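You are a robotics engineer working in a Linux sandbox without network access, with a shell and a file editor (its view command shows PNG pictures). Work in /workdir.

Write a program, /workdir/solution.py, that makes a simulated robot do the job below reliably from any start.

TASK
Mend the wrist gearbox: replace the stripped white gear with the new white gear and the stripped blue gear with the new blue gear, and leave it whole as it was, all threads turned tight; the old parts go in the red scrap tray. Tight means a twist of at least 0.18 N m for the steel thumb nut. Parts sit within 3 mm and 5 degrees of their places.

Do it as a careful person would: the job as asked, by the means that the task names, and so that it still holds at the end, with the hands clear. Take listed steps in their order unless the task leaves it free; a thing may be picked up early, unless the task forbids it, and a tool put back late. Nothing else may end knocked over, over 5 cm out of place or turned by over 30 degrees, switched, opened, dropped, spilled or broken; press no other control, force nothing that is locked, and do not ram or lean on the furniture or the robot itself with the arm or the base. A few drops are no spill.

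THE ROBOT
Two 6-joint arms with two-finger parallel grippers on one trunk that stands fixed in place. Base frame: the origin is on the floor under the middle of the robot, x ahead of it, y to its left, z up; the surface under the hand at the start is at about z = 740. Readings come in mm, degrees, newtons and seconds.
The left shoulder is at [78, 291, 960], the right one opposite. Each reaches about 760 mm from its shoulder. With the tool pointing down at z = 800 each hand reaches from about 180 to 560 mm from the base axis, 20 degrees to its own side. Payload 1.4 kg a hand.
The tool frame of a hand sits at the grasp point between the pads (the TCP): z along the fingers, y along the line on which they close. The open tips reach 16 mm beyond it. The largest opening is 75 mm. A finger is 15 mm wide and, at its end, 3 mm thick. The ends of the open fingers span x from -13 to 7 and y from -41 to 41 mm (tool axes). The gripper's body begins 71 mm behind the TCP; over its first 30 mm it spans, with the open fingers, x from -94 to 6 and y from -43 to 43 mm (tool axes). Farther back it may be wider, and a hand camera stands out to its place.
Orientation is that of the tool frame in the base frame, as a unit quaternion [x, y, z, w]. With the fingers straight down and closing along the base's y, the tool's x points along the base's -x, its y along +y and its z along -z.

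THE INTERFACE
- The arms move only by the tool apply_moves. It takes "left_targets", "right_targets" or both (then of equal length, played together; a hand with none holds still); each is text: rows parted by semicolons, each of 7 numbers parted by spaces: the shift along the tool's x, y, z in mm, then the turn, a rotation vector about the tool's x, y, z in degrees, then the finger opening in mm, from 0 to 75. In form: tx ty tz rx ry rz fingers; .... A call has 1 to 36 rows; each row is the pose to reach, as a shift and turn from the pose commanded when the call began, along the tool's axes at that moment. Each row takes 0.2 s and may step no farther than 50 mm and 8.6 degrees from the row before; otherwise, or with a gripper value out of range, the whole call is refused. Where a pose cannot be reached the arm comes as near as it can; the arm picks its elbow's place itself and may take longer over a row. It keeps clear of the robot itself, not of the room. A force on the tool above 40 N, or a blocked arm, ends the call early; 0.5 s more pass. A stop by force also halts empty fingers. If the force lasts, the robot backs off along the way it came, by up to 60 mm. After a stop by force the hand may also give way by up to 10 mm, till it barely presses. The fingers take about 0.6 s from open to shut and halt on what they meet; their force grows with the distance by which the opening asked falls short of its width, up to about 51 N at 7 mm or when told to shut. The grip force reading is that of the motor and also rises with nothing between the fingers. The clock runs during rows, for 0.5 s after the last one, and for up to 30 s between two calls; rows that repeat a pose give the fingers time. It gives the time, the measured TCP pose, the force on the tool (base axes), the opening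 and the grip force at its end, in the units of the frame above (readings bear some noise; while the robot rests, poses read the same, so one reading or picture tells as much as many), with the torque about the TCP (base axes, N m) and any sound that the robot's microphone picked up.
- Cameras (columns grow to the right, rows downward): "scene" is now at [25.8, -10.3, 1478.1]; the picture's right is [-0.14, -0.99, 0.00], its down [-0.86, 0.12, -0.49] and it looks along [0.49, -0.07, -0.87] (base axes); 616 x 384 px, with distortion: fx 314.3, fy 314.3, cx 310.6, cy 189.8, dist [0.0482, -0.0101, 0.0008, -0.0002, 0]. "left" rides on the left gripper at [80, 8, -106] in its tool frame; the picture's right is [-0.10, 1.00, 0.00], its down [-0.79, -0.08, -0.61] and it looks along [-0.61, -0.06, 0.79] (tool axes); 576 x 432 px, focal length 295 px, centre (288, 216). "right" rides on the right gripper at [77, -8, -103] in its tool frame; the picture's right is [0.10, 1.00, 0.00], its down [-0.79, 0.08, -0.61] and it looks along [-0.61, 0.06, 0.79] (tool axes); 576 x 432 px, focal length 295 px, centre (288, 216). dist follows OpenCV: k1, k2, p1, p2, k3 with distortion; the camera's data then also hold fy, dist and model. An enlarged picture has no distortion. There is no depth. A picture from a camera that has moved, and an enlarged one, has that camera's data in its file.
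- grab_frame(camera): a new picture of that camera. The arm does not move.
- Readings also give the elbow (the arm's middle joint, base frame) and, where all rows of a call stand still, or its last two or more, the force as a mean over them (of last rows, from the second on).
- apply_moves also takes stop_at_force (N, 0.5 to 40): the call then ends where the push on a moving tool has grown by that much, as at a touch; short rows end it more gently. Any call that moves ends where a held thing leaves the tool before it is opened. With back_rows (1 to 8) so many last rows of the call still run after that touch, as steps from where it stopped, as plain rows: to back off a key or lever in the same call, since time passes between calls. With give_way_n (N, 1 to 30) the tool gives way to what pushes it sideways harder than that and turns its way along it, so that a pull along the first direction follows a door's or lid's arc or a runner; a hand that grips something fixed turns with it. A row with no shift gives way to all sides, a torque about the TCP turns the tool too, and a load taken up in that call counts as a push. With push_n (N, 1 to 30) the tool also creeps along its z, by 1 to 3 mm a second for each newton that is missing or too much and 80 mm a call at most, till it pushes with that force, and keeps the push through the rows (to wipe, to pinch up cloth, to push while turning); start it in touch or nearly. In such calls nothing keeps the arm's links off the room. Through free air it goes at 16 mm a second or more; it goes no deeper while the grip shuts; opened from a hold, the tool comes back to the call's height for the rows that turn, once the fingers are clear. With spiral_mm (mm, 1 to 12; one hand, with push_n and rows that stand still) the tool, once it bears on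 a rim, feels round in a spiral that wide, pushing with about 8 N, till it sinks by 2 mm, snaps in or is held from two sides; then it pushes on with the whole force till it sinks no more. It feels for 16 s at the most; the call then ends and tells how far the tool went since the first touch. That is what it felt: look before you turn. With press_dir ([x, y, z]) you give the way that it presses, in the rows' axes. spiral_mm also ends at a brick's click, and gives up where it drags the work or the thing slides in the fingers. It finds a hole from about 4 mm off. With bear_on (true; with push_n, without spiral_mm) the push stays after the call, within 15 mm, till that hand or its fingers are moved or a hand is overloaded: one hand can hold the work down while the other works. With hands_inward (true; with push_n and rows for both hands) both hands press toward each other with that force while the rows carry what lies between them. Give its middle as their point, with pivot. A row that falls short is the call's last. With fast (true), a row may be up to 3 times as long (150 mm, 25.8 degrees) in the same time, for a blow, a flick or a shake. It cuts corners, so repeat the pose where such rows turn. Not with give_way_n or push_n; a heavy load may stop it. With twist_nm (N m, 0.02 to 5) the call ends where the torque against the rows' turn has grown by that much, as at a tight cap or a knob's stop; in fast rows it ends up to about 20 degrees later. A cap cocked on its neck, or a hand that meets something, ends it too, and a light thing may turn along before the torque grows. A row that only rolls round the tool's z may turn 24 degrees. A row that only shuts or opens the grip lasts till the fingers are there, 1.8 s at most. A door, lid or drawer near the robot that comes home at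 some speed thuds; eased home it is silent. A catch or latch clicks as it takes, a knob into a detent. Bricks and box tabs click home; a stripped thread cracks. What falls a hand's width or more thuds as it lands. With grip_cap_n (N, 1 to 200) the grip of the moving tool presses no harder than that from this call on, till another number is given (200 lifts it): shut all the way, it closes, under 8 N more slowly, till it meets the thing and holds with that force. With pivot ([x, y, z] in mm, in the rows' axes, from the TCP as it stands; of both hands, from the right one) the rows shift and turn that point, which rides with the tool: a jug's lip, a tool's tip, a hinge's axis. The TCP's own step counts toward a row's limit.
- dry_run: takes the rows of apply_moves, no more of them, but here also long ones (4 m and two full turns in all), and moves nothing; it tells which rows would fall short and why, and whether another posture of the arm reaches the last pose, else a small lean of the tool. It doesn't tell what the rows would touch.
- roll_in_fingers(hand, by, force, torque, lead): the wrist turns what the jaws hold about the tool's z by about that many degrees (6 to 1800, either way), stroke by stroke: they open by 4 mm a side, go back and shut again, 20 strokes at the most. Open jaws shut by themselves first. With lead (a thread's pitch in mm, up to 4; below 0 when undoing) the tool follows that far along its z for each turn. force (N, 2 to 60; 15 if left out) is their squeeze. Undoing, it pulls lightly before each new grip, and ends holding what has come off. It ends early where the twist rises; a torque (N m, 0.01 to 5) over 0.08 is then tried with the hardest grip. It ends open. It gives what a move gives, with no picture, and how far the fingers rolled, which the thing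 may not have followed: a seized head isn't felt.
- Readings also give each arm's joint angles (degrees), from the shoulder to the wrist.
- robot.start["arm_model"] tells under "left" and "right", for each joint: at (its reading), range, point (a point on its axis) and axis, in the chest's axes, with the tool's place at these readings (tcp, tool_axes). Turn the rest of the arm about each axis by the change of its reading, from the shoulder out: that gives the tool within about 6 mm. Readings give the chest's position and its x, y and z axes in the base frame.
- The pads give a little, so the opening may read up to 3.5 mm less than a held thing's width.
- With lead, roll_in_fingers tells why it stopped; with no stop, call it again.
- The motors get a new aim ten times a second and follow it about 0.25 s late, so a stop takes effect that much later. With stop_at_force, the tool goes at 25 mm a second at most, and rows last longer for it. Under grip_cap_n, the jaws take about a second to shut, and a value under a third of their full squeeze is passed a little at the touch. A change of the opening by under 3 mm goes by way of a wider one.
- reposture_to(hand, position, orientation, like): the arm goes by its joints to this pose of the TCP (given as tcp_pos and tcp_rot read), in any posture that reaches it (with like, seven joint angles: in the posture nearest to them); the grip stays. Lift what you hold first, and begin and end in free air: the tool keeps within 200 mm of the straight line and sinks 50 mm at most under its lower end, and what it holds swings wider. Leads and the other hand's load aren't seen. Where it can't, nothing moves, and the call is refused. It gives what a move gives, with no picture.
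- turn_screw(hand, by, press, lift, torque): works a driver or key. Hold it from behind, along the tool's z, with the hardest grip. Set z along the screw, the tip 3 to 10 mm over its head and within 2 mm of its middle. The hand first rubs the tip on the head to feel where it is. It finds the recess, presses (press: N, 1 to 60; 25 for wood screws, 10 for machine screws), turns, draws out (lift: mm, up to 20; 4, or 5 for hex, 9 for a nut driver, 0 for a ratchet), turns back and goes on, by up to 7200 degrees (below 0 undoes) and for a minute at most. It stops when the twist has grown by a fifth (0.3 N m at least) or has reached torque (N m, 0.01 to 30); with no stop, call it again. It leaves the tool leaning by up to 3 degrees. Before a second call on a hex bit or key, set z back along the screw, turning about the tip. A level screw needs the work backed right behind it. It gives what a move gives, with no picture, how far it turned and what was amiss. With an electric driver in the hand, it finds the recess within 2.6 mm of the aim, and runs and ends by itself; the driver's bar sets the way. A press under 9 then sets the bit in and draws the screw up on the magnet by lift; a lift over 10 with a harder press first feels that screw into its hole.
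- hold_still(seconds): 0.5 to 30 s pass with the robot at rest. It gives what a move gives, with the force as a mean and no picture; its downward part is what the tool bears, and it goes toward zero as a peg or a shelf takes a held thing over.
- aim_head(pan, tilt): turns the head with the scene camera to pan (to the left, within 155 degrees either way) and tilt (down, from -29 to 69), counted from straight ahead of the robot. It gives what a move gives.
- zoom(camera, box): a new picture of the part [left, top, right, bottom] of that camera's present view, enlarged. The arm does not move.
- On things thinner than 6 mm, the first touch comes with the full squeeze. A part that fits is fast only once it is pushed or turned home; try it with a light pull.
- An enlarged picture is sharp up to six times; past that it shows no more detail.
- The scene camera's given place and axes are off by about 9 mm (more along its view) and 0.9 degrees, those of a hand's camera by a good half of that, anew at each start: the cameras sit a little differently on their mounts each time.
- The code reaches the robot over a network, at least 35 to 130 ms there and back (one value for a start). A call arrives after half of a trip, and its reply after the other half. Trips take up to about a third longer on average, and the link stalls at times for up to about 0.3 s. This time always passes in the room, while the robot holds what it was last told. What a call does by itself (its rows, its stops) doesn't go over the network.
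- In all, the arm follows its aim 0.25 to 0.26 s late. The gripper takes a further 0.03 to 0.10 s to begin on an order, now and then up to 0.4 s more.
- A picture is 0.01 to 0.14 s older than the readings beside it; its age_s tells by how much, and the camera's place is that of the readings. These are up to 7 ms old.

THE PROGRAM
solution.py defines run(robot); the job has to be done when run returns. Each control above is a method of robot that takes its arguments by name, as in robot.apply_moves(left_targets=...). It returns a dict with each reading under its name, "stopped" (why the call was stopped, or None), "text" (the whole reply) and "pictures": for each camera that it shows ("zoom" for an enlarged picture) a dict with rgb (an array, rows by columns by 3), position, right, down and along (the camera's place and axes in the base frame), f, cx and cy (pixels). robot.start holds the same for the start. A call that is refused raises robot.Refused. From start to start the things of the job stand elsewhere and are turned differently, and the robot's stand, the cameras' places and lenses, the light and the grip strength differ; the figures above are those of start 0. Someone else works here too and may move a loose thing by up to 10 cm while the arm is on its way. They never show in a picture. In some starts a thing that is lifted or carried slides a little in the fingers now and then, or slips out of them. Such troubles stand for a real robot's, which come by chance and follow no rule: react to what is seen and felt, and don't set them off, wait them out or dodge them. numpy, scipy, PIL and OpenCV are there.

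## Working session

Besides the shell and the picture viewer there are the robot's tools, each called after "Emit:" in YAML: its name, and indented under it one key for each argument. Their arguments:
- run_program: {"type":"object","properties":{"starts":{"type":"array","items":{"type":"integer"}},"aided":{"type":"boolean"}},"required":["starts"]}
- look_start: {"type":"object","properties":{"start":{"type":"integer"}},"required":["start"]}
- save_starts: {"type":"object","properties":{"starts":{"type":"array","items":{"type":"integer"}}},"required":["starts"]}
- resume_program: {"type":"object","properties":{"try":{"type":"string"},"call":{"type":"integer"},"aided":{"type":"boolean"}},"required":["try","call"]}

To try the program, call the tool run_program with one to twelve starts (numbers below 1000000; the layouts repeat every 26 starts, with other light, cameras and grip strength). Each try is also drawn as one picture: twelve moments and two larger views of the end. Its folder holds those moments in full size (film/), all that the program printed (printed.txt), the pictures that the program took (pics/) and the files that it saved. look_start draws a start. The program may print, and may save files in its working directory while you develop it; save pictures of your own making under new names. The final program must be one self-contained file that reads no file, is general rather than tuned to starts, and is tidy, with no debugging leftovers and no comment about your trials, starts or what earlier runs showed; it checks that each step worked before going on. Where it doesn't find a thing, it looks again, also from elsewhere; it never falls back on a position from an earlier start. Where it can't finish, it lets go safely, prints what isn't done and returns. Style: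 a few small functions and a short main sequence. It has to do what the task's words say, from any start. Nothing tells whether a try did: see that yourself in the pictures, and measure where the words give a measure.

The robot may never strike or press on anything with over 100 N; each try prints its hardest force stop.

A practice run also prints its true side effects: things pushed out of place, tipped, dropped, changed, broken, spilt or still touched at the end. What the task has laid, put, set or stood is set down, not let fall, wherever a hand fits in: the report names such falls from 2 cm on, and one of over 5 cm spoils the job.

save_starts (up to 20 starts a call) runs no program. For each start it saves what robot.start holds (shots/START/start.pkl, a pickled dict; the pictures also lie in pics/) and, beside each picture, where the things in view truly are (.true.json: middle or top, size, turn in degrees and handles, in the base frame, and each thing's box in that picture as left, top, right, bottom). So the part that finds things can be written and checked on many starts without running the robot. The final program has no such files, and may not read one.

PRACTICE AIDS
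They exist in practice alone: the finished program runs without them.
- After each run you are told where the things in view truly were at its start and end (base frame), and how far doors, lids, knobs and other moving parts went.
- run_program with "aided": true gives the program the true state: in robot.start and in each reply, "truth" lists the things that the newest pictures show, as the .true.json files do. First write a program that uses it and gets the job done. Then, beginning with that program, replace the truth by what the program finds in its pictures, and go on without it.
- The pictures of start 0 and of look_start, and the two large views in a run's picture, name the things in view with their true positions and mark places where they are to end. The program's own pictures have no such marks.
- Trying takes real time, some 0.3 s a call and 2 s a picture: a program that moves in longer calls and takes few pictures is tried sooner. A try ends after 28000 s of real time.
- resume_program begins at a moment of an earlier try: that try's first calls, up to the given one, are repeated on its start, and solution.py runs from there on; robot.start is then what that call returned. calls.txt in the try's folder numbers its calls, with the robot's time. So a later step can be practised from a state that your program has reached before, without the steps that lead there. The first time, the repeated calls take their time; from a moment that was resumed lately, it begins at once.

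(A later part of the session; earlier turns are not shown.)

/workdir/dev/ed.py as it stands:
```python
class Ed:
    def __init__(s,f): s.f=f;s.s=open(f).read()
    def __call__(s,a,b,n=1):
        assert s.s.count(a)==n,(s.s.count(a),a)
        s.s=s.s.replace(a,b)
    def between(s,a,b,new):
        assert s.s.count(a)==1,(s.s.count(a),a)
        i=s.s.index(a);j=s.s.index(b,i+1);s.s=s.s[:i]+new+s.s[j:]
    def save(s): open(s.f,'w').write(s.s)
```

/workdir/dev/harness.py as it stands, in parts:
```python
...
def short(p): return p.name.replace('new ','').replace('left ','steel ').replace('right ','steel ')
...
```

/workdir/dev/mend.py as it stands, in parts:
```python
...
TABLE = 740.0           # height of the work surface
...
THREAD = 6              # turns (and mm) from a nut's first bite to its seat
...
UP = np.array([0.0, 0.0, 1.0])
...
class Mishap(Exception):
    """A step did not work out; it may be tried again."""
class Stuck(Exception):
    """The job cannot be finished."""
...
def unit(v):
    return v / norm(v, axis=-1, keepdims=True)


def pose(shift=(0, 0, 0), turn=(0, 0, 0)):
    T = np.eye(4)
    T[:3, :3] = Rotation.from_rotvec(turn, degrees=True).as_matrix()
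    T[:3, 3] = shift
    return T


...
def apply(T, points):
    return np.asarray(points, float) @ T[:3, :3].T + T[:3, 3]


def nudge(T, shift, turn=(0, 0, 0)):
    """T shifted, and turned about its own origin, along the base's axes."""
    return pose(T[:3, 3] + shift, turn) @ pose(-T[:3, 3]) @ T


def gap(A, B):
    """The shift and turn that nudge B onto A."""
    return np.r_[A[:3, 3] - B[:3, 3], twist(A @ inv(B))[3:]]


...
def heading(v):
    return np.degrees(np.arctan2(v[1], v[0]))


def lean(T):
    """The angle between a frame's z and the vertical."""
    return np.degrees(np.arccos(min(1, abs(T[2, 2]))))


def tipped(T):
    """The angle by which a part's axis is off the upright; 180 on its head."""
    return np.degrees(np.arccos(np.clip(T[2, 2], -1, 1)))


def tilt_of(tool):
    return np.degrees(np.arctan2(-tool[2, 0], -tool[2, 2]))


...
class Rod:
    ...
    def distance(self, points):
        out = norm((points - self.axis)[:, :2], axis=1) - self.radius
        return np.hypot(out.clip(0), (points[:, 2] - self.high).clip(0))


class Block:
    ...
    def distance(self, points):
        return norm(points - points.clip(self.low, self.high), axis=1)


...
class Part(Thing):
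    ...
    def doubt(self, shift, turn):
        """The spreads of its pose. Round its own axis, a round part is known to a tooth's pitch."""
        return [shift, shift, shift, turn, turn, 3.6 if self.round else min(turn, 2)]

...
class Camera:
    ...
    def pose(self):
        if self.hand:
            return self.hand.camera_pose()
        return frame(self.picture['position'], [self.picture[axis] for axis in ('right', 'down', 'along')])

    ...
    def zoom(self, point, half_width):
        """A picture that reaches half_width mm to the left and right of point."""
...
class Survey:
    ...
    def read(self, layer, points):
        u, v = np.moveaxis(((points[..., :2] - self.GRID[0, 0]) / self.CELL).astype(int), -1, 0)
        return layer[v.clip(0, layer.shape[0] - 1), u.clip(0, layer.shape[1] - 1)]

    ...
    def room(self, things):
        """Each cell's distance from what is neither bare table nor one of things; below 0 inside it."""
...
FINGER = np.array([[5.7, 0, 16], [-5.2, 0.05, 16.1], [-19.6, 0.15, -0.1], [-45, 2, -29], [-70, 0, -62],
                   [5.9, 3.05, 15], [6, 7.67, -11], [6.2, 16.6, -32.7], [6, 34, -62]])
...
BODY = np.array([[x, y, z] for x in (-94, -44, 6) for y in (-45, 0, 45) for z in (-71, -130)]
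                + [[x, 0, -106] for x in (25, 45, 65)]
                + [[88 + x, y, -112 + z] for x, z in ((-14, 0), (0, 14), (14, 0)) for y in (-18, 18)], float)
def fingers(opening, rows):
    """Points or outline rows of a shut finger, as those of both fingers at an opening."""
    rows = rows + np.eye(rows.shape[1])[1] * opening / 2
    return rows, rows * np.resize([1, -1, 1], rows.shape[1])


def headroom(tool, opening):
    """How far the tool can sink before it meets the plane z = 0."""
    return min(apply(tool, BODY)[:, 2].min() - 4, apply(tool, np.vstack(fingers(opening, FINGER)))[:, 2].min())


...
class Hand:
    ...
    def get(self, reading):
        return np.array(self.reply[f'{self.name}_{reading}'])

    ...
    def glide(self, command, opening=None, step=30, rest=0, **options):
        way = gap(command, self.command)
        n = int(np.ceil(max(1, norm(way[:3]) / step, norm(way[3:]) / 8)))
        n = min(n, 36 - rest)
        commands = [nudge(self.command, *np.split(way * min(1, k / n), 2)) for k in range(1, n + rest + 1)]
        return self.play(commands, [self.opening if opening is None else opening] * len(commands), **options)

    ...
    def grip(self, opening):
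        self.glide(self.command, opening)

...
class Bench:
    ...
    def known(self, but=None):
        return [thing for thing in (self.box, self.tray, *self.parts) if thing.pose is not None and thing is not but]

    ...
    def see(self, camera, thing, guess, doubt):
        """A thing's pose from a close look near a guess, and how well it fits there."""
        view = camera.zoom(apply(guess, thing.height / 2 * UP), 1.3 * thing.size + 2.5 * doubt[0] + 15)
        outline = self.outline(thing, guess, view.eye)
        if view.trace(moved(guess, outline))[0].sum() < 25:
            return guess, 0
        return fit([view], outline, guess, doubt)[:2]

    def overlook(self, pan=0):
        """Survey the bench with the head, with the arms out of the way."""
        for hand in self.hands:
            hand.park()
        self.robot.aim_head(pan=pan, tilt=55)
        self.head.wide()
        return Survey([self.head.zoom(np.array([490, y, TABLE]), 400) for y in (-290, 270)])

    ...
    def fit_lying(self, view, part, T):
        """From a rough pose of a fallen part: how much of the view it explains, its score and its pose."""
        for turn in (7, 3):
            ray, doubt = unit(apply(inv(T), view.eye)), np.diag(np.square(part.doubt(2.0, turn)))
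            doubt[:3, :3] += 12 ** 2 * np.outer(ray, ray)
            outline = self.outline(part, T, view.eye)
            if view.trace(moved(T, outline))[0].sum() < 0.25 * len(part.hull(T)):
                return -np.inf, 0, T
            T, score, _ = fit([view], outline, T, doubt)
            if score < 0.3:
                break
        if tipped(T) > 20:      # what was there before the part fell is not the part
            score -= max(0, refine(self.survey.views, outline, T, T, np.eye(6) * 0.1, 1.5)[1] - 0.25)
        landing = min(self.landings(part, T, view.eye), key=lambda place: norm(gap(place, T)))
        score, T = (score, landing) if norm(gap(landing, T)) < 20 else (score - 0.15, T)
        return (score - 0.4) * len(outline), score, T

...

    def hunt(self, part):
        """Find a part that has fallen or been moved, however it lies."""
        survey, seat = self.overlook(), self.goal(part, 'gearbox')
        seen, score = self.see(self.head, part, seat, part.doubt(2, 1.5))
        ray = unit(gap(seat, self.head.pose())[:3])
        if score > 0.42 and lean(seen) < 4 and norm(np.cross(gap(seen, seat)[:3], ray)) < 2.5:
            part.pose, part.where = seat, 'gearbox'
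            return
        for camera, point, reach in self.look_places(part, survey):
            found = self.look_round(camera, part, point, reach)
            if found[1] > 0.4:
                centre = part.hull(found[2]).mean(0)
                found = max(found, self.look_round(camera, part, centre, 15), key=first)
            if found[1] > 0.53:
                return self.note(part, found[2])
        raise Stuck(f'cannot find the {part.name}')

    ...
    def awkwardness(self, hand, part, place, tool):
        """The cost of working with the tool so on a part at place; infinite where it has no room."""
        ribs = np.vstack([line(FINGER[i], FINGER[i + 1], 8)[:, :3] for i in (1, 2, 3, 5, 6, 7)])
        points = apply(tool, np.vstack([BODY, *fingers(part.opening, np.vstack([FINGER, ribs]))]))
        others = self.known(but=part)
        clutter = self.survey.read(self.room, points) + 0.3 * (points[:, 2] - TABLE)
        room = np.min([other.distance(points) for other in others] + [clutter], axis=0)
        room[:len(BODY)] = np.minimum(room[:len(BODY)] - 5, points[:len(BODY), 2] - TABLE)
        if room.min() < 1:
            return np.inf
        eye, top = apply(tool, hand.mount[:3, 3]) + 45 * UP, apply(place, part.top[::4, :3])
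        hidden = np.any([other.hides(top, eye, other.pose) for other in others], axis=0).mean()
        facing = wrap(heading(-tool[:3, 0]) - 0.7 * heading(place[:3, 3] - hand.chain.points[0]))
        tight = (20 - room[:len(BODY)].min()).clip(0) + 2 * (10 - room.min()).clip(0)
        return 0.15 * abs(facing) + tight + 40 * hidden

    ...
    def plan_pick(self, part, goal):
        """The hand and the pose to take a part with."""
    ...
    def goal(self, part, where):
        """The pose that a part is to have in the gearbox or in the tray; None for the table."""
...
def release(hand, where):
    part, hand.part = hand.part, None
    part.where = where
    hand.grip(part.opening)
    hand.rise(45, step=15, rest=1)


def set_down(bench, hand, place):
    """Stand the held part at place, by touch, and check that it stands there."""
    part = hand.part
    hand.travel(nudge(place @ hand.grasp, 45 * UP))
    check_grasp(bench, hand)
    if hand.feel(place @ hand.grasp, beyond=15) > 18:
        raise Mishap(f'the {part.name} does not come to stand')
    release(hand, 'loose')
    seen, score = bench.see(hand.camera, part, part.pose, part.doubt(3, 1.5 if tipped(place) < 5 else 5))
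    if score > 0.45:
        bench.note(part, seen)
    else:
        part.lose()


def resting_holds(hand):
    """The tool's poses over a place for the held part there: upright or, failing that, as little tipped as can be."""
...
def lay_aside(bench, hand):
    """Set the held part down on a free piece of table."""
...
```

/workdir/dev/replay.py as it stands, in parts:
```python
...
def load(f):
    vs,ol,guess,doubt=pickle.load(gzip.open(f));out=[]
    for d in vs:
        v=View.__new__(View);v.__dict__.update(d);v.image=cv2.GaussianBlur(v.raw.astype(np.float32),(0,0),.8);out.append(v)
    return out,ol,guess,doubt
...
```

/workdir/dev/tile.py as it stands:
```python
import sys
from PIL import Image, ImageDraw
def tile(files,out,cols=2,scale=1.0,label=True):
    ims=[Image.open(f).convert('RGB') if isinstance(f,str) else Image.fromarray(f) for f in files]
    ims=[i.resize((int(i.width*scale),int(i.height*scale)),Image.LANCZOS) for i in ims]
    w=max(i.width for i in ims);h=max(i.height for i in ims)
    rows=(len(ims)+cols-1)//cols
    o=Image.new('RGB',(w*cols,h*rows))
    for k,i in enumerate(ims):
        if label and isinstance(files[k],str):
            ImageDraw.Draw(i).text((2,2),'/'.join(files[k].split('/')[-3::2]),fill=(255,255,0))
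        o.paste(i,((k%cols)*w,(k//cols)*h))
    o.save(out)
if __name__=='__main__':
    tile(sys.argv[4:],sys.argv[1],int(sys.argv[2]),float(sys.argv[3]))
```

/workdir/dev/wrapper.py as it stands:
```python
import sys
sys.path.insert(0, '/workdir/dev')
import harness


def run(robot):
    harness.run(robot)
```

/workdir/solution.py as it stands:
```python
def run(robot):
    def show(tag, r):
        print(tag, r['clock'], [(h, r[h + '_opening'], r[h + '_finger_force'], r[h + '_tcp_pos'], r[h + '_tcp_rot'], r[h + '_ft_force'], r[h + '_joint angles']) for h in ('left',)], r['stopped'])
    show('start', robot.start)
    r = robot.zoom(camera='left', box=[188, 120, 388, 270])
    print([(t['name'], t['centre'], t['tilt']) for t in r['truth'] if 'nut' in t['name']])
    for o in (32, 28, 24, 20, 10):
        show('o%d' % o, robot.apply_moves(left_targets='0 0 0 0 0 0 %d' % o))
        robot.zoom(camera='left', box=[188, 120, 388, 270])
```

View /tmp/a.png

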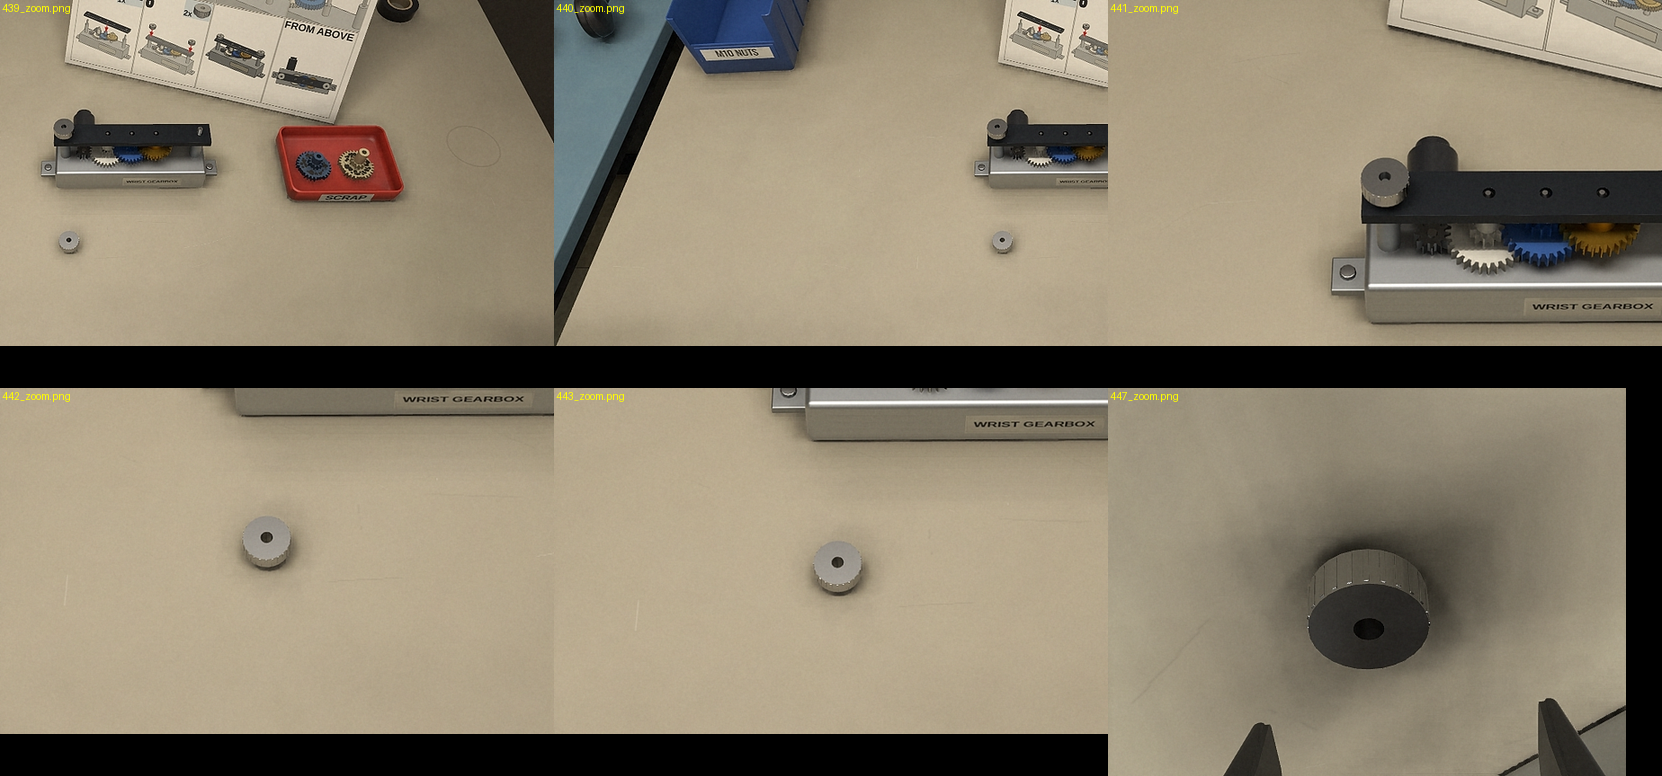

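```bash
cd /workdir && for d in runs/029* runs/030* runs/034*; do echo "$(basename $d) $(tail -1 $d/calls.txt | cut -d' ' -f1,2) | $(grep -v 'down on the bar' $d/printed.txt | uniq -c | cut -c7-70 | tr '\n' ';' | cut -c1-330)"; done; echo; for d in runs/02[5-8]*; do echo "$(basename $d) $(grep -c DROP $d/log.txt) | $(cut -c1-60 $d/printed.txt | tr '\n' ';' | cut -c1-300)"; done
```

```text
029_start109 505 930.1 | 1 The gearbox is mended.;
029_start113 488 881.5 | 1 The gearbox is mended.;
029_start117 493 910.5 | 1 The gearbox is mended.;
029_start123 537 1017.2 | 1 the new white gear is not where it was;1 The gearbox is mended.;
030_start130 505 935.8 | 1 the brass gear is not where it was;1 The gearbox is mended.;
030_start158 478 915.9 | 1 The gearbox is mended.;
030_start189 493 900.8 | 1 the fingers missed the new blue gear;1 The gearbox is mended.;
030_start220 476 889.4 | 1 The gearbox is mended.;
030_start250 507 936.7 | 1 The gearbox is mended.;
030_start277 477 873.0 | 1 The gearbox is mended.;
030_start300 503 940.9 | 1 the bearing bar is not where it was;1 The gearbox is mended.;
030_start333 479 875.3 | 1 The gearbox is mended.;
034_start523 494 888.2 | 1 the right thumb nut is not where it was;1 The gearbox is mended.;
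034_start550 448 740.3 | 1 the brass gear slipped out of the fingers;1 the right arm was stopped: stopped in row 1 (right hand): the ;2 the brass gear does not come to stand;1 Stopped: the brass gear cannot be brought to the gearbox. Not ;2 the brass gear does not come to stand;
034_start578 506 909.4 | 1 the fingers do not get down to the bearing bar;1 The gearbox is mended.;
034_start606 562 1001.8 | 1 the left thumb nut slipped out of the fingers;1 The gearbox is mended.;
034_start634 508 905.3 | 1 The gearbox is mended.;
034_start661 495 900.2 | 1 The gearbox is mended.;
034_start691 520 922.0 | 1 the new blue gear is not where it was;1 The gearbox is mended.;
034_start720 506 931.8 | 1 The gearbox is mended.;
034_start748 470 863.1 | 1 The gearbox is mended.;
034_start776 177 451.2 | 1 the brass gear slipped out of the fingers;1 the left arm was stopped: stopped in row 3 (left hand): the he;1 Stopped: no hand can take the brass gear. Not done: take the b;
034_start803 1392 1808.0 | 1 the fingers missed the left thumb nut;4 the left thumb nut does not find its pin;1 Stopped: the left thumb nut cannot be brought to the gearbox. ;
034_start830 501 903.9 | 1 The gearbox is mended.;

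025_start12 6 | 73 the left thumb nut slipped out of the fingers;133 the right thumb nut slipped out of the fingers;194 the stripped blue gear slipped out of the fingers;290 the new blue gear slipped out of the fingers;341 the brass gear slipped out of the fingers;389 the bearing bar slipped out of the fingers;571 
025_start13 2 | 116 the right thumb nut slipped out of the fingers;135 the right thumb nut slipped out of the fingers;154 the bearing bar slipped out of the fingers;164 STOPPED in step 5 take the bearing bar off Stuck('no han;
025_start14 0 | 15 the left camera does not make out its fingers;18 the left camera does not make out its fingers;21 the left camera does not make out its fingers;24 the left camera does not make out its fingers;27 the left camera does not make out its fingers;30 the left camera does not make out its fingers;30 STO
025_start19 5 | 74 the left thumb nut slipped out of the fingers;134 the right thumb nut slipped out of the fingers;296 the new blue gear slipped out of the fingers;344 the brass gear slipped out of the fingers;361 the brass gear slipped out of the fingers;362 the right arm was stopped: stopped in row 1 (right hand
026_start19 0 | 730 STOPPED in step 14 screw the right thumb nut on Stuck('e;
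027_start14 0 | 486 done;
027_start15 0 | 489 done;
027_start20 0 | 279 the brass gear slipped out of the fingers;493 done;
027_start21 0 | 480 done;
028_start10 0 | 533 done;
028_start11 0 | 202 the bearing bar slipped out of the fingers;378 the fingers do not get down to the bearing bar;562 the right thumb nut does not find its pin;626 done;
028_start18 0 | 482 done;
028_start22 0 | 521 done;
028_start23 0 | 489 done;
028_start24 0 | 482 done;
028_start25 0 | 294 the brass gear slipped out of the fingers;295 the right arm was stopped: stopped in row 1 (right hand);450 the right thumb nut slipped out of the fingers;451 the left arm was stopped: stopped in row 1 (left hand): ;577 done;
028_start8 0 | 220 the new white gear is not where it was;505 done;
```

```bash
cd /workdir && cp dev/wrapper.py solution.py && cat > /tmp/t1.py <<'EOF'
import sys,pickle,os
sys.path.insert(0,'/workdir/dev');os.chdir('/tmp')
import harness,mend
from mend import *
np.set_printoptions(precision=1,suppress=True,linewidth=200)
bench,k,n,gy=pickle.load(open('/workdir/runs/036_start550/ck11.pkl','rb'))
part=bench.brass;part.pose=pose((386.9,36.3,759.5))@pose(turn=(180,0,0));part.where='loose'
hand,tool=bench.plan_pick(part,None)
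print(hand.name,tilt_of(tool),heading(-tool[:3,0]),tool[:3,3])
hand.part,hand.grasp=part,inv(part.pose)@tool
dense=np.array([[x,y,z] for x in np.linspace(-94,6,11) for y in np.linspace(-45,45,10) for z in np.linspace(-130,-71,7)])
def sd(bench,hand,place):
    tool=place@hand.grasp
    print('place',place[:3,3],'tip',tipped(place),'tilt',tilt_of(tool),'head',heading(-tool[:3,0]),'tcp',tool[:3,3])
    for nm,P in(('sparse',mend.BODY),('dense',dense)):
        p=apply(tool,P);print(nm,[(o.name,round(o.distance(p).min())) for o in bench.known(but=part) if o.distance(p).min()<40],p[:,2].min()-TABLE)
mend.set_down=sd
print([t for t,_ in resting_holds(hand)])
lay_aside(bench,hand)
print(bench.box.pose[:3,3],[(p.name,p.where) for p in bench.parts])
EOF
python3 /tmp/t1.py
```

```text
0 left 48.00000000000004 -59.99999999999997 [382.1  44.7 764.2]
0 [85, 90, 95, 100, 105, 110, 115, 120, 125, 130, 135]
0 place [415.   20.  763.8] tip 85.0 tilt -46.999999999999964 head -128.27393728334596 tcp [411.6  15.7 773. ]
0 sparse [('left thumb nut', 19), ('right thumb nut', 23), ('bearing bar', 14)] 12.69829054843126
0 dense [('left thumb nut', 13), ('right thumb nut', 15), ('bearing bar', 12)] 12.69829054843126Traceback (most recent call last):
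  File "/tmp/t1.py", line 19, in <module>
    lay_aside(bench,hand)
    ~~~~~~~~~^^^^^^^^^^^^
  File "/workdir/dev/harness.py", line 96, in g
    for h in G.bench.hands:
             ^^^^^^^^^^^^^
AttributeError: 'NoneType' object has no attribute 'hands'
```

```bash
cd /workdir && cp dev/mend.py dev/mend_v6_copy.py && PYTHONPATH=dev python3 - <<'EOF'
from ed import Ed
rep=Ed('dev/mend.py')
rep('''def set_down(bench, hand, place):
''','''def tip_upright(hand):
    """Draw a part that stands on its rim along the table, so that it swings past its balance in a light grip."""
    part = hand.part
    hand.glide(hand.command, rest=2, grip_cap_n=4)
    way = -0.75 * part.size * unit(part.pose[:3, 2] * [1, 1, 0]) - 0.2 * part.size * UP
    hand.glide(nudge(hand.command, way), step=2, grip_cap_n=4)
    hand.glide(hand.command, part.opening, grip_cap_n=200)


def set_down(bench, hand, place):
''')
rep('''        raise Mishap(f'the {part.name} does not come to stand')
    release(hand, 'loose')
''','''        raise Mishap(f'the {part.name} does not come to stand')
    if tipped(place) > 55:
        tip_upright(hand)
    release(hand, 'loose')
''')
rep.save()
EOF
cat >> dev/exp.py <<'EOF'


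def watch(H):
    """Pictures and truth round the tipping of a part."""
    f=mend.tip_upright
    def shot(hand,tag,part):
        v=H.G.bench.head.zoom(hand.pose()[:3,3],170)
        r=hand.robot.grab_frame(camera=hand.name)
        H.log('WATCH',tag,'est',apply(part.pose,part.height*UP),'tip %d'%tipped(part.pose),[(t['centre'],t['tilt']) for t in r['truth'] if t['name']==H.short(part)])
    def g(hand):
        part=hand.part;glide=hand.glide
        def gl(*a,**k):
            r=glide(*a,**k);shot(hand,str(k),part);return r
        shot(hand,'touch',part);hand.glide=gl
        try: f(hand)
        finally: del hand.glide
    mend.tip_upright=g
EOF
echo '{"rebuild":"034_start550","call":298,"gy":-50,"step":11,"until":12,"lost":"brass gear","exp":"watch"}' > dev/cfg.json; cat dev/cfg.json
```

```text
{"rebuild":"034_start550","call":298,"gy":-50,"step":11,"until":12,"lost":"brass gear","exp":"watch"}
```

Emit:
resume_program:
  try: "034_start550"
  call: 298
  aided: true

```text
start 550: the program ran to its end; ended at 1333 s after 549 calls; force stops 0; side effects: none; picture: runs/039_start550/film.png
truly, at the start (base frame, mm): white gear middle [345.0, 274.0, 759.0], turned -6.0 degrees; blue gear middle [386.0, -2.0, 755.0], turned 58.0 degrees; brass gear middle [490.0, -82.0, 809.0], turned -90.0 degrees; bearing bar middle [490.0, -50.0, 824.0], turned -90.0 degrees; steel thumb nut middle [490.0, 38.0, 835.0], turned -90.0 degrees; steel thumb nut middle [490.0, -138.0, 835.0], turned -90.0 degrees; stripped white gear middle [490.0, -19.0, 800.0], turned -90.0 degrees; stripped blue gear middle [490.0, -50.0, 804.0], turned -90.0 degrees; red scrap tray top [490.0, -340.0, 744.0], turned -90.0 degrees; red scrap tray middle [490.0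, -340.0, 754.0], turned -90.0 degrees
truly, at the end (base frame, mm): white gear middle [490.0, -19.0, 800.0], turned -80.0 degrees; blue gear middle [490.0, -50.0, 804.0], turned 41.0 degrees; brass gear middle [429.0, 53.0, 750.0], turned 104.0 degrees; bearing bar middle [300.0, -186.0, 744.0], turned -91.0 degrees; stripped white gear middle [489.0, -369.0, 763.0], turned -102.0 degrees; stripped blue gear middle [489.0, -313.0, 759.0], turned -107.0 degrees; red scrap tray top [490.0, -340.0, 744.0], turned -90.0 degrees; leaflet middle [719.0, 0.0, 873.0], turned -99.0 degrees; red scrap tray middle [490.0, -340.0, 754.0], turned -90.0 degrees
350 the brass gear slipped out of the fingers
620 the brass gear slipped out of the fingers
639 the brass gear slipped out of the fingers
847 STOPPED in step 11 fit the brass gear Stuck('the brass gear cannot be brought to the gearbox')
```

```bash
cd /workdir && grep -E 'WATCH|PRINT|note|grip_cap|plan' runs/039_start550/log.txt | cut -c1-220 | head -70
```

```text
 342   587 note brass gear loose tip 179 [([377.0, 35.0, 750.0], 180)]
 342   587 plan left 1s tilt 48 head -57 slope 0.01 needed -131 width 46
 350   615 PRINT the brass gear slipped out of the fingers
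 360   622 note brass gear loose tip 179 [([397.0, 59.0, 750.0], 180)]
 360   622 plan left 1s tilt 48 head -42 slope 0.00 needed -131 width 46
 378   663 WATCH touch est [418.8  25.9 774.9] tip 84 [([412.0, 23.0, 773.0], 84)]
 379   664   . l app 3 0 -0 0 0 -0 0 0 {'grip_cap_n': 4} => [402.5  16.  780. ] o 47.6 F [ 0. -5.  2.] Mz 0.09 e55 
 381   664 WATCH {'rest': 2, 'grip_cap_n': 4} est [418.9  26.  775.3] tip 84 [([412.0, 23.0, 773.0], 84)]
 382   666   . l app 9 -15 0 -9 0 -0 -0 0 {'grip_cap_n': 4} => [393.7   3.1 774.7] o 47.6 F [-1.  5.  2.] Mz -0.06 e49 
 384   666 WATCH {'step': 2, 'grip_cap_n': 4} est [410.3  12.8 770. ] tip 84 [([405.0, 13.0, 768.0], 84)]
 385   668   . l app 1 0 -0 0 0 -0 0 60 {'grip_cap_n': 200} => [393.9   3.5 775.1] o 59.6 F [0. 1. 0.] Mz 0.0 e49 
 387   668 WATCH {'grip_cap_n': 200} est [410.5  13.2 770.4] tip 84 [([425.0, 42.0, 750.0], 180)]
 402   681 note brass gear loose tip 179 [([425.0, 42.0, 750.0], 180)]
 402   681 plan left 2s tilt 48 head -18 slope 0.00 needed -131 width 46
 420   724 WATCH touch est [420.8  25.8 769.4] tip 84 [([413.0, 23.0, 767.0], 84)]
 421   725   . l app 3 0 -0 0 0 0 -0 0 {'grip_cap_n': 4} => [403.9  15.6 772.9] o 47.4 F [ 1. -5.  3.] Mz 0.14 e54 
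 423   725 WATCH {'rest': 2, 'grip_cap_n': 4} est [420.6  26.1 769.3] tip 84 [([413.0, 23.0, 767.0], 84)]
 424   727   . l app 9 -15 0 -9 -0 0 0 0 {'grip_cap_n': 4} => [396.3   7.  775.8] o 47.4 F [ 4. -4.  5.] Mz 0.11 e49 
 426   727 WATCH {'step': 2, 'grip_cap_n': 4} est [413.2  17.4 772.4] tip 82 [([408.0, 18.0, 771.0], 82)]
 427   728   . l app 1 -0 0 -0 0 -0 0 60 {'grip_cap_n': 200} => [396.4   5.5 775.6] o 59.1 F [-0.  3.  6.] Mz 0.11 e48 
 429   728 WATCH {'grip_cap_n': 200} est [413.4  15.8 772.3] tip 82 [([431.0, 55.0, 750.0], 180)]
 444   741 note brass gear loose tip 179 [([431.0, 55.0, 750.0], 180)]
 444   741 plan left 2s tilt 48 head -25 slope 0.00 needed -131 width 46
 462   783 WATCH touch est [419.4  25.6 772.4] tip 84 [([412.0, 23.0, 770.0], 84)]
 463   785   . l app 3 0 -0 0 -0 -0 -0 0 {'grip_cap_n': 4} => [402.7  15.7 778.3] o 47.6 F [-3.  4.  3.] Mz -0.2 e50 
 465   785 WATCH {'rest': 2, 'grip_cap_n': 4} est [418.7  25.6 772.4] tip 84 [([412.0, 23.0, 770.0], 84)]
 466   787   . l app 9 -15 0 -10 -0 -0 -0 0 {'grip_cap_n': 4} => [394.    5.8 778.7] o 47.6 F [0. 7. 5.] Mz 0.07 e45 
 468   787 WATCH {'step': 2, 'grip_cap_n': 4} est [410.2  15.5 772.8] tip 84 [([405.0, 16.0, 771.0], 84)]
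 469   789   . l app 1 0 -0 0 0 0 -0 60 {'grip_cap_n': 200} => [393.1   6.  779.5] o 59.3 F [-1.  5.  5.] Mz -0.04 e45 
 471   789 WATCH {'grip_cap_n': 200} est [409.3  15.7 773.7] tip 83 [([426.0, 53.0, 750.0], 180)]
 486   801 note brass gear loose tip 179 [([426.0, 53.0, 750.0], 180)]
 486   801 plan left 1s tilt 48 head -24 slope 0.00 needed -131 width 46
 504   845 WATCH touch est [420.1  24.1 767.7] tip 85 [([413.0, 21.0, 766.0], 85)]
 505   846   . l app 3 0 0 0 0 0 0 0 {'grip_cap_n': 4} => [404.   15.2 772.4] o 47.4 F [ 3. -6.  5.] Mz 0.34 e56 
 507   846 WATCH {'rest': 2, 'grip_cap_n': 4} est [419.8  24.4 768.2] tip 84 [([413.0, 22.0, 766.0], 85)]
 508   849   . l app 9 -15 0 -9 0 0 -0 0 {'grip_cap_n': 4} => [397.9   6.9 775.7] o 47.6 F [2. 5. 6.] Mz 0.01 e52 
 510   849 WATCH {'step': 2, 'grip_cap_n': 4} est [414.1  15.9 771.9] tip 82 [([410.0, 16.0, 771.0], 82)]
 511   850   . l app 1 -0 0 -0 0 0 0 60 {'grip_cap_n': 200} => [398.9   5.3 776.5] o 59.3 F [2. 4. 6.] Mz 0.06 e52 
 513   850 WATCH {'grip_cap_n': 200} est [415.1  14.3 772.8] tip 82 [([431.0, 50.0, 750.0], 180)]
 528   862 note brass gear loose tip 179 [([431.0, 50.0, 750.0], 180)]
 528   862 plan left 1s tilt 48 head -17 slope 0.00 needed -131 width 46
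 546   903 WATCH touch est [420.   23.9 768.9] tip 84 [([413.0, 21.0, 766.0], 85)]
 547   904   . l app 3 0 0 -0 0 0 0 0 {'grip_cap_n': 4} => [403.9  15.  772.2] o 47.4 F [-1.  1.  3.] Mz 0.11 e53 
 549   904 WATCH {'rest': 2, 'grip_cap_n': 4} est [419.6  24.4 768.7] tip 84 [([412.0, 22.0, 767.0], 85)]
 550   907   . l app 9 -15 0 -9 0 0 0 0 {'grip_cap_n': 4} => [397.5   8.9 776.3] o 47.4 F [-1. 10.  9.] Mz -0.01 e46 
 552   907 WATCH {'step': 2, 'grip_cap_n': 4} est [413.4  18.3 773.3] tip 82 [([408.0, 19.0, 773.0], 82)]
 553   908   . l app 1 0 0 0 0 0 0 60 {'grip_cap_n': 200} => [395.7   9.  776.8] o 59.1 F [1. 0. 5.] Mz -0.03 e47 
 555   908 WATCH {'grip_cap_n': 200} est [411.6  18.3 773.7] tip 82 [([431.0, 53.0, 750.0], 180)]
 570   920 note brass gear loose tip 179 [([431.0, 53.0, 750.0], 180)]
 570   920 plan left 1s tilt 48 head -25 slope 0.00 needed -131 width 46
 588   964 WATCH touch est [419.9  25.7 768.2] tip 84 [([413.0, 23.0, 766.0], 84)]
 589   965   . l app 3 0 0 -0 -0 -0 0 0 {'grip_cap_n': 4} => [403.7  16.2 772.8] o 47.6 F [ 0. -3.  4.] Mz 0.21 e57 
 591   965 WATCH {'rest': 2, 'grip_cap_n': 4} est [419.9  25.9 768. ] tip 84 [([413.0, 23.0, 766.0], 85)]
 592   968   . l app 9 -15 0 -9 0 0 0 0 {'grip_cap_n': 4} => [397.7   8.9 776.3] o 47.6 F [1. 7. 7.] Mz -0.04 e51 
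 594   968 WATCH {'step': 2, 'grip_cap_n': 4} est [414.2  18.5 772. ] tip 82 [([409.0, 19.0, 771.0], 82)]
 595   969   . l app 1 0 -0 0 0 0 0 60 {'grip_cap_n': 200} => [398.4   6.4 776.6] o 59.1 F [ 4. -2.  6.] Mz 0.24 e52 
 597   969 WATCH {'grip_cap_n': 200} est [415.   15.9 772.3] tip 82 [([426.0, 56.0, 750.0], 180)]
 612   982 note brass gear loose tip 179 [([426.0, 56.0, 750.0], 180)]
 612   982 plan left 1s tilt 47 head -22 slope 0.00 needed -131 width 46
 620  1007 PRINT the brass gear slipped out of the fingers
 630  1014 note brass gear loose tip 179 [([406.0, 48.0, 750.0], 180)]
 630  1014 plan left 2s tilt 47 head -40 slope 0.00 needed -131 width 46
 639  1043 PRINT the brass gear slipped out of the fingers
 648  1048 note brass gear loose tip 179 [([408.0, 71.0, 750.0], 180)]
 648  1048 plan left 1s tilt 47 head -47 slope 0.00 needed -131 width 46
 666  1086 WATCH touch est [421.3  23.9 767.8] tip 84 [([414.0, 21.0, 766.0], 84)]
 667  1087   . l app 3 0 0 -0 0 0 0 0 {'grip_cap_n': 4} => [405.3  14.9 772.5] o 47.6 F [-1.  4.  5.] Mz 0.05 e56 
 669  1087 WATCH {'rest': 2, 'grip_cap_n': 4} est [421.1  24.1 767.9] tip 84 [([414.0, 21.0, 766.0], 84)]
 670  1089   . l app 9 -15 0 -9 -0 -0 0 0 {'grip_cap_n': 4} => [398.9   7.1 775.8] o 47.6 F [0. 8. 6.] Mz -0.02 e51 
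 672  1089 WATCH {'step': 2, 'grip_cap_n': 4} est [415.   16.2 771.7] tip 82 [([410.0, 16.0, 771.0], 82)]
```

```bash
cd /workdir/runs/039_start550 && ls pics/*zoom.png | sed 's/pics.//' | tr '\n' ' ' | cut -c1-900; echo; ls film; grep -n ' zoom' calls.txt | sed -n '60,100p' | cut -d: -f2 | cut -d' ' -f1 | tr '\n' ' '
```

```text
348_zoom.png 349_zoom.png 353_zoom.png 355_zoom.png 359_zoom.png 363_zoom.png 367_zoom.png 369_zoom.png 374_zoom.png 378_zoom.png 382_zoom.png 383_zoom.png 384_zoom.png 385_zoom.png 386_zoom.png 390_zoom.png 401_zoom.png 402_zoom.png 403_zoom.png 404_zoom.png 405_zoom.png 409_zoom.png 419_zoom.png 423_zoom.png 426_zoom.png 429_zoom.png 432_zoom.png 437_zoom.png 444_zoom.png 445_zoom.png 446_zoom.png 447_zoom.png 448_zoom.png 452_zoom.png 462_zoom.png 466_zoom.png 469_zoom.png 472_zoom.png 475_zoom.png 480_zoom.png 487_zoom.png 488_zoom.png 489_zoom.png 490_zoom.png 491_zoom.png 495_zoom.png 504_zoom.png 509_zoom.png 512_zoom.png 515_zoom.png 518_zoom.png 523_zoom.png 530_zoom.png 531_zoom.png 532_zoom.png 533_zoom.png 534_zoom.png 538_zoom.png 547_zoom.png 552_zoom.png 555_zoom.png 558_zoom.png 561_zoom.png 566_zoom.png 573_zoom.png 574_zoom.png 575_zoom.png 576_zoom.png 577_zoom.png 581

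00_529s.png
01_547s.png
02_621s.png
03_656s.png
04_717s.png
05_801s.png
06_862s.png
07_969s.png
08_1014s.png
09_1103s.png
10_1222s.png
11_1333s.png
356 357 358 359 360 364 373 377 380 383 386 391 398 399 400 401 402 406 415 419 422 425 428 433 440 441 442 443 444 448 457 461 464 467 470 475 482 483 484 485 486 
```

```bash
cd /workdir/runs/039_start550/pics && python3 ../../../dev/tile.py /tmp/a.png 2 1.3 423_zoom.png 429_zoom.png 466_zoom.png 472_zoom.png
```

```text
(no output)
```

View /tmp/a.png

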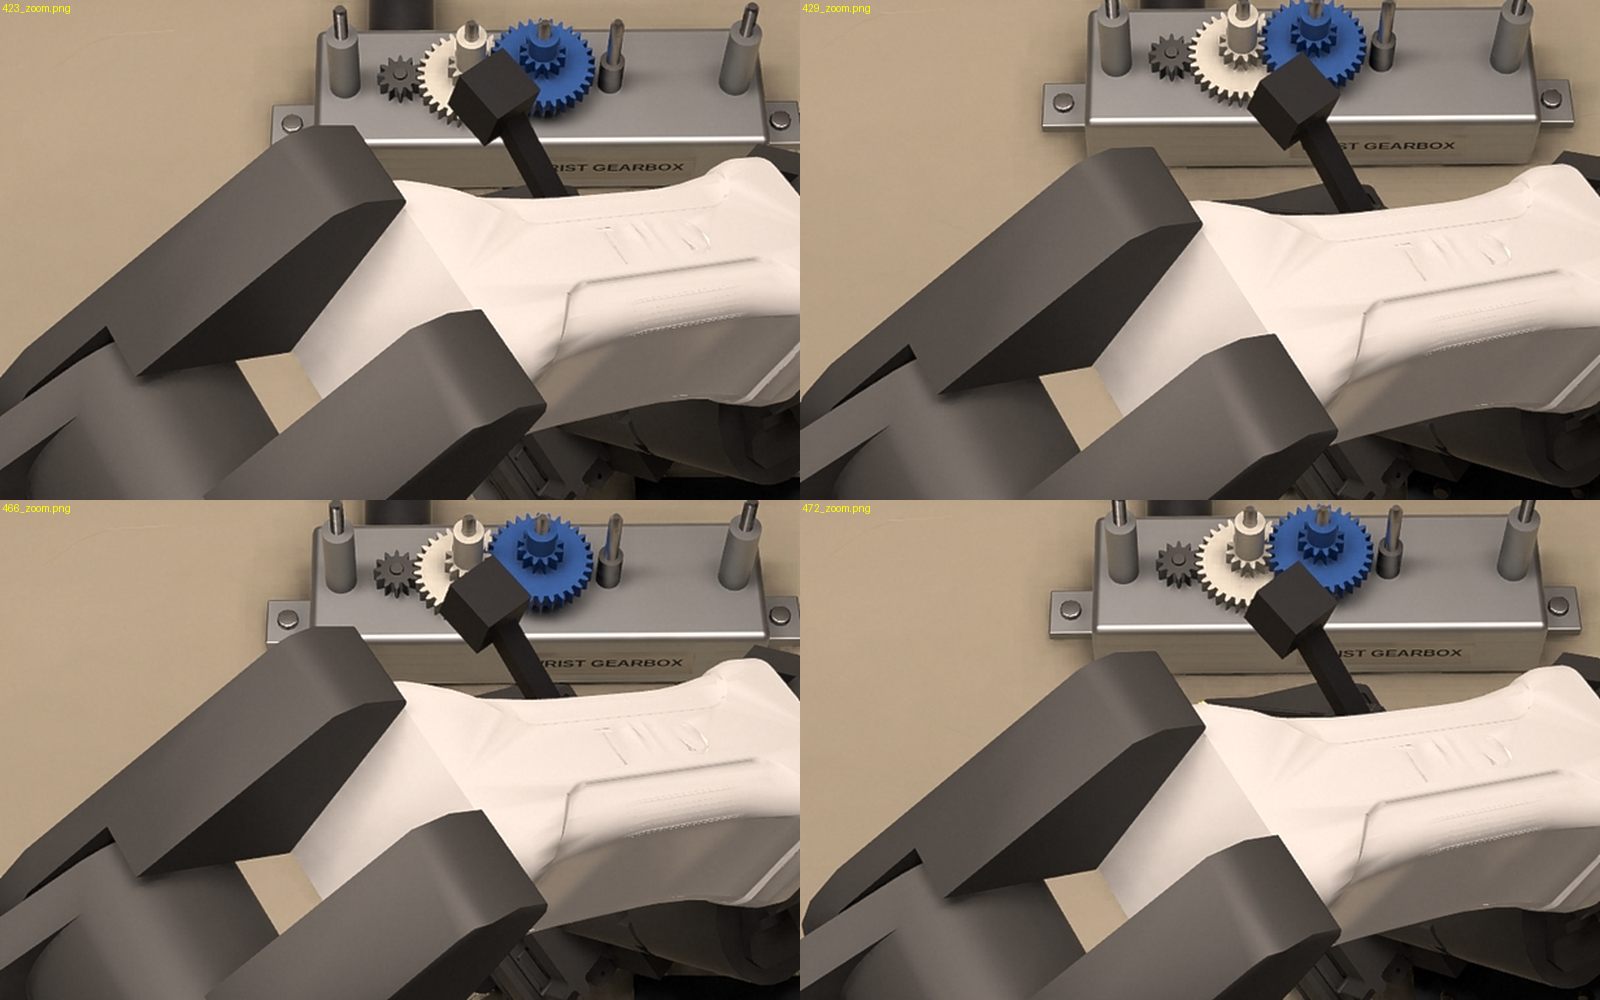

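```bash
cd /workdir && cat >> dev/exp.py <<'EOF'


def freeze(H):
    def g(hand): raise Stuck('frozen')
    mend.tip_upright=g
EOF
echo '{"rebuild":"034_start550","call":298,"gy":-50,"step":11,"until":12,"lost":"brass gear","exp":"freeze"}' > dev/cfg.json; grep -E ' state ' runs/039_start550/log.txt
```

```text
 307   547 state left thumb nut table [315.0, -28.0, 747.0] 0
 307   547 state right thumb nut table [359.0, -60.0, 747.0] 0
 307   547 state bearing bar table [300.0, -186.0, 744.0] 0
 307   547 state brass gear loose [377.0, 35.0, 750.0] 180
 307   547 state stripped blue gear tray [489.0, -313.0, 759.0] 0
 307   547 state stripped white gear tray [489.0, -369.0, 763.0] 0
 307   547 state new white gear gearbox [490.0, -19.0, 800.0] 0
 307   547 state new blue gear gearbox [490.0, -50.0, 804.0] 0
```

Emit:
resume_program:
  try: "034_start550"
  call: 298
  aided: true

```text
start 550: the program ran to its end; ended at 623 s after 60 calls; force stops 0; side effects: gear brass is still touched; gear nut1 is still touched; picture: runs/040_start550/film.png
truly, at the start (base frame, mm): white gear middle [345.0, 274.0, 759.0], turned -6.0 degrees; blue gear middle [386.0, -2.0, 755.0], turned 58.0 degrees; brass gear middle [490.0, -82.0, 809.0], turned -90.0 degrees; bearing bar middle [490.0, -50.0, 824.0], turned -90.0 degrees; steel thumb nut middle [490.0, 38.0, 835.0], turned -90.0 degrees; steel thumb nut middle [490.0, -138.0, 835.0], turned -90.0 degrees; stripped white gear middle [490.0, -19.0, 800.0], turned -90.0 degrees; stripped blue gear middle [490.0, -50.0, 804.0], turned -90.0 degrees; red scrap tray top [490.0, -340.0, 744.0], turned -90.0 degrees; red scrap tray middle [490.0, -340.0, 754.0], turned -90.0 degrees
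truly, at the end (base frame, mm): white gear middle [490.0, -19.0, 800.0], turned -80.0 degrees; blue gear middle [490.0, -50.0, 804.0], turned 41.0 degrees; brass gear middle [411.0, 21.0, 774.0], turned 139.0 degrees; bearing bar middle [300.0, -186.0, 744.0], turned -91.0 degrees; steel thumb nut middle [359.0, -60.0, 747.0], turned 62.0 degrees; steel thumb nut middle [318.0, -22.0, 748.0], turned 129.0 degrees; stripped white gear middle [489.0, -369.0, 763.0], turned -102.0 degrees; stripped blue gear middle [489.0, -313.0, 759.0], turned -107.0 degrees; red scrap tray top [490.0, -340.0, 744.0], turned -90.0 degrees; leaflet middle [719.0, 0.0, 873.0], turned -99.0 degrees; red scrap tray middle [490.0, -340.0, 754.0], turned -90.0 degrees
358 STOPPED in step 11 fit the brass gear Stuck('frozen')
```

```bash
cd /workdir && PYTHONPATH=dev python3 - <<'EOF'
from ed import Ed
rep=Ed('dev/mend.py')
rep('''def headroom(tool, opening):
    """How far the tool can sink before it meets the plane z = 0."""
    return min(apply(tool, BODY)[:, 2].min() - 4, apply(tool, np.vstack(fingers(opening, FINGER)))[:, 2].min())
''','''def berth(tool):
    """How far the gripper's body keeps from things. Leaning backward, it hangs low where no camera sees."""
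    return 4 if tilt_of(tool) > 0 else 25


def headroom(tool, opening):
    """How far the tool can sink before it meets the plane z = 0."""
    ends = apply(tool, np.vstack(fingers(opening, FINGER)))
    return min(apply(tool, BODY)[:, 2].min() - berth(tool), ends[:, 2].min())
''')
rep("np.minimum(room[:len(BODY)] - 5, points","np.minimum(room[:len(BODY)] - berth(tool) - 1, points")
rep('''    hand.glide(hand.command, rest=2, grip_cap_n=4)
''','''    hand.glide(hand.command, rest=2, grip_cap_n=8)
''')
rep("step=2, grip_cap_n=4)","step=2)")
# search
rep('''        if tipped(T) > 20:      # what was there before the part fell is not the part
''','''        if any(norm(gap(other.pose, T)[:3]) < 15 for other in self.known(but=part)):
            return -np.inf, 0, T
        if tipped(T) > 20 or self.survey.read(self.room, T[:3, 3]) < 0:     # what was there before is not the part
''')
rep('''    def hunt(self, part):
        """Find a part that has fallen or been moved, however it lies."""
        survey, seat = self.overlook(), self.goal(part, 'gearbox')
        seen, score = self.see(self.head, part, seat, part.doubt(2, 1.5))
        ray = unit(gap(seat, self.head.pose())[:3])
        if score > 0.42 and lean(seen) < 4 and norm(np.cross(gap(seen, seat)[:3], ray)) < 2.5:
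            part.pose, part.where = seat, 'gearbox'
            return
''','''    def on_its_pin(self, part):
        """Whether the head sees a part in its place in the gearbox; a nut may be anywhere along its thread."""
        for height in (THREAD, THREAD / 2, 0) if part in self.nuts else (0,):
            seat = self.box.pose @ part.seat @ pose(height * UP)
            seen, score = self.see(self.head, part, seat, part.doubt(2, 1.5))
            ray = unit(gap(seat, self.head.pose())[:3])
            if score > 0.42 and lean(seen) < 4 and norm(np.cross(gap(seen, seat)[:3], ray)) < 2.5:
                part.pose, part.where = seat, 'gearbox'
                return True
        return False

    def hunt(self, part):
        """Find a part that has fallen or been moved, however it lies."""
        survey = self.overlook()
        if self.on_its_pin(part):
            return
''')
rep.save()
EOF
cat >> dev/exp.py <<'EOF'


def watch2(H):
    f=mend.tip_upright;count=[0]
    def shot(hand,tag,part):
        r=hand.robot.grab_frame(camera=hand.name)
        H.log('WATCH',tag,'est',apply(part.pose,part.height*UP),'tip %d'%tipped(part.pose),[(t['centre'],t['tilt']) for t in r['truth'] if t['name']==H.short(part)])
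    def g(hand):
        part=hand.part;glide=hand.glide;count[0]+=1
        if count[0]>H.json.load(open('/workdir/dev/cfg.json')).get('most',3): raise Stuck('enough')
        def gl(*a,**k):
            r=glide(*a,**k);shot(hand,str(k),part);return r
        shot(hand,'touch',part);hand.glide=gl
        try: f(hand)
        finally: del hand.glide
    mend.tip_upright=g
EOF
echo '{"rebuild":"034_start550","call":298,"gy":-50,"step":11,"until":12,"lost":"brass gear","exp":"watch2","most":2}' > dev/cfg.json; sed -i 's/^import harness,mend/import harness,mend/; s/^part=bench.brass;/harness.G.bench=bench;part=bench.brass;/' /tmp/t1.py; python3 /tmp/t1.py
```

```text
0 left 48.00000000000004 -59.99999999999997 [382.1  44.7 764.2]
0 [95, 100, 105, 110, 115, 120, 125, 130, 135]
0 place [385.   40.  764.5] tip 95.0 tilt -36.99999999999998 head 51.329443682046865 tcp [387.4  43.  774.5]
0 sparse [('gearbox', 31)] 34.6637313487887
0 dense [('gearbox', 31)] 34.6637313487887
0 [500.5 -44.3 740. ] [('left thumb nut', 'table'), ('right thumb nut', 'table'), ('bearing bar', 'table'), ('brass gear', 'loose'), ('stripped blue gear', 'tray'), ('stripped white gear', 'tray'), ('new white gear', 'gearbox'), ('new blue gear', 'gearbox')]
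```

Emit:
resume_program:
  try: "034_start550"
  call: 298
  aided: true

```text
start 550: the program ran to its end; ended at 736 s after 128 calls; force stops 0; side effects: gear brass is still touched; picture: runs/041_start550/film.png
truly, at the start (base frame, mm): white gear middle [345.0, 274.0, 759.0], turned -6.0 degrees; blue gear middle [386.0, -2.0, 755.0], turned 58.0 degrees; brass gear middle [490.0, -82.0, 809.0], turned -90.0 degrees; bearing bar middle [490.0, -50.0, 824.0], turned -90.0 degrees; steel thumb nut middle [490.0, 38.0, 835.0], turned -90.0 degrees; steel thumb nut middle [490.0, -138.0, 835.0], turned -90.0 degrees; stripped white gear middle [490.0, -19.0, 800.0], turned -90.0 degrees; stripped blue gear middle [490.0, -50.0, 804.0], turned -90.0 degrees; red scrap tray top [490.0, -340.0, 744.0], turned -90.0 degrees; red scrap tray middle [490.0, -340.0, 754.0], turned -90.0 degrees
truly, at the end (base frame, mm): white gear middle [490.0, -19.0, 800.0], turned -80.0 degrees; blue gear middle [490.0, -50.0, 804.0], turned 41.0 degrees; brass gear middle [375.0, 29.0, 763.0], turned 153.0 degrees; bearing bar middle [300.0, -186.0, 744.0], turned -91.0 degrees; steel thumb nut middle [359.0, -60.0, 747.0], turned 62.0 degrees; steel thumb nut middle [315.0, -28.0, 747.0], turned 134.0 degrees; stripped white gear middle [489.0, -369.0, 763.0], turned -102.0 degrees; stripped blue gear middle [489.0, -313.0, 759.0], turned -107.0 degrees; red scrap tray top [490.0, -340.0, 744.0], turned -90.0 degrees; leaflet middle [719.0, 0.0, 873.0], turned -99.0 degrees; red scrap tray middle [490.0, -340.0, 754.0], turned -90.0 degrees
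426 STOPPED in step 11 fit the brass gear Stuck('enough')
```

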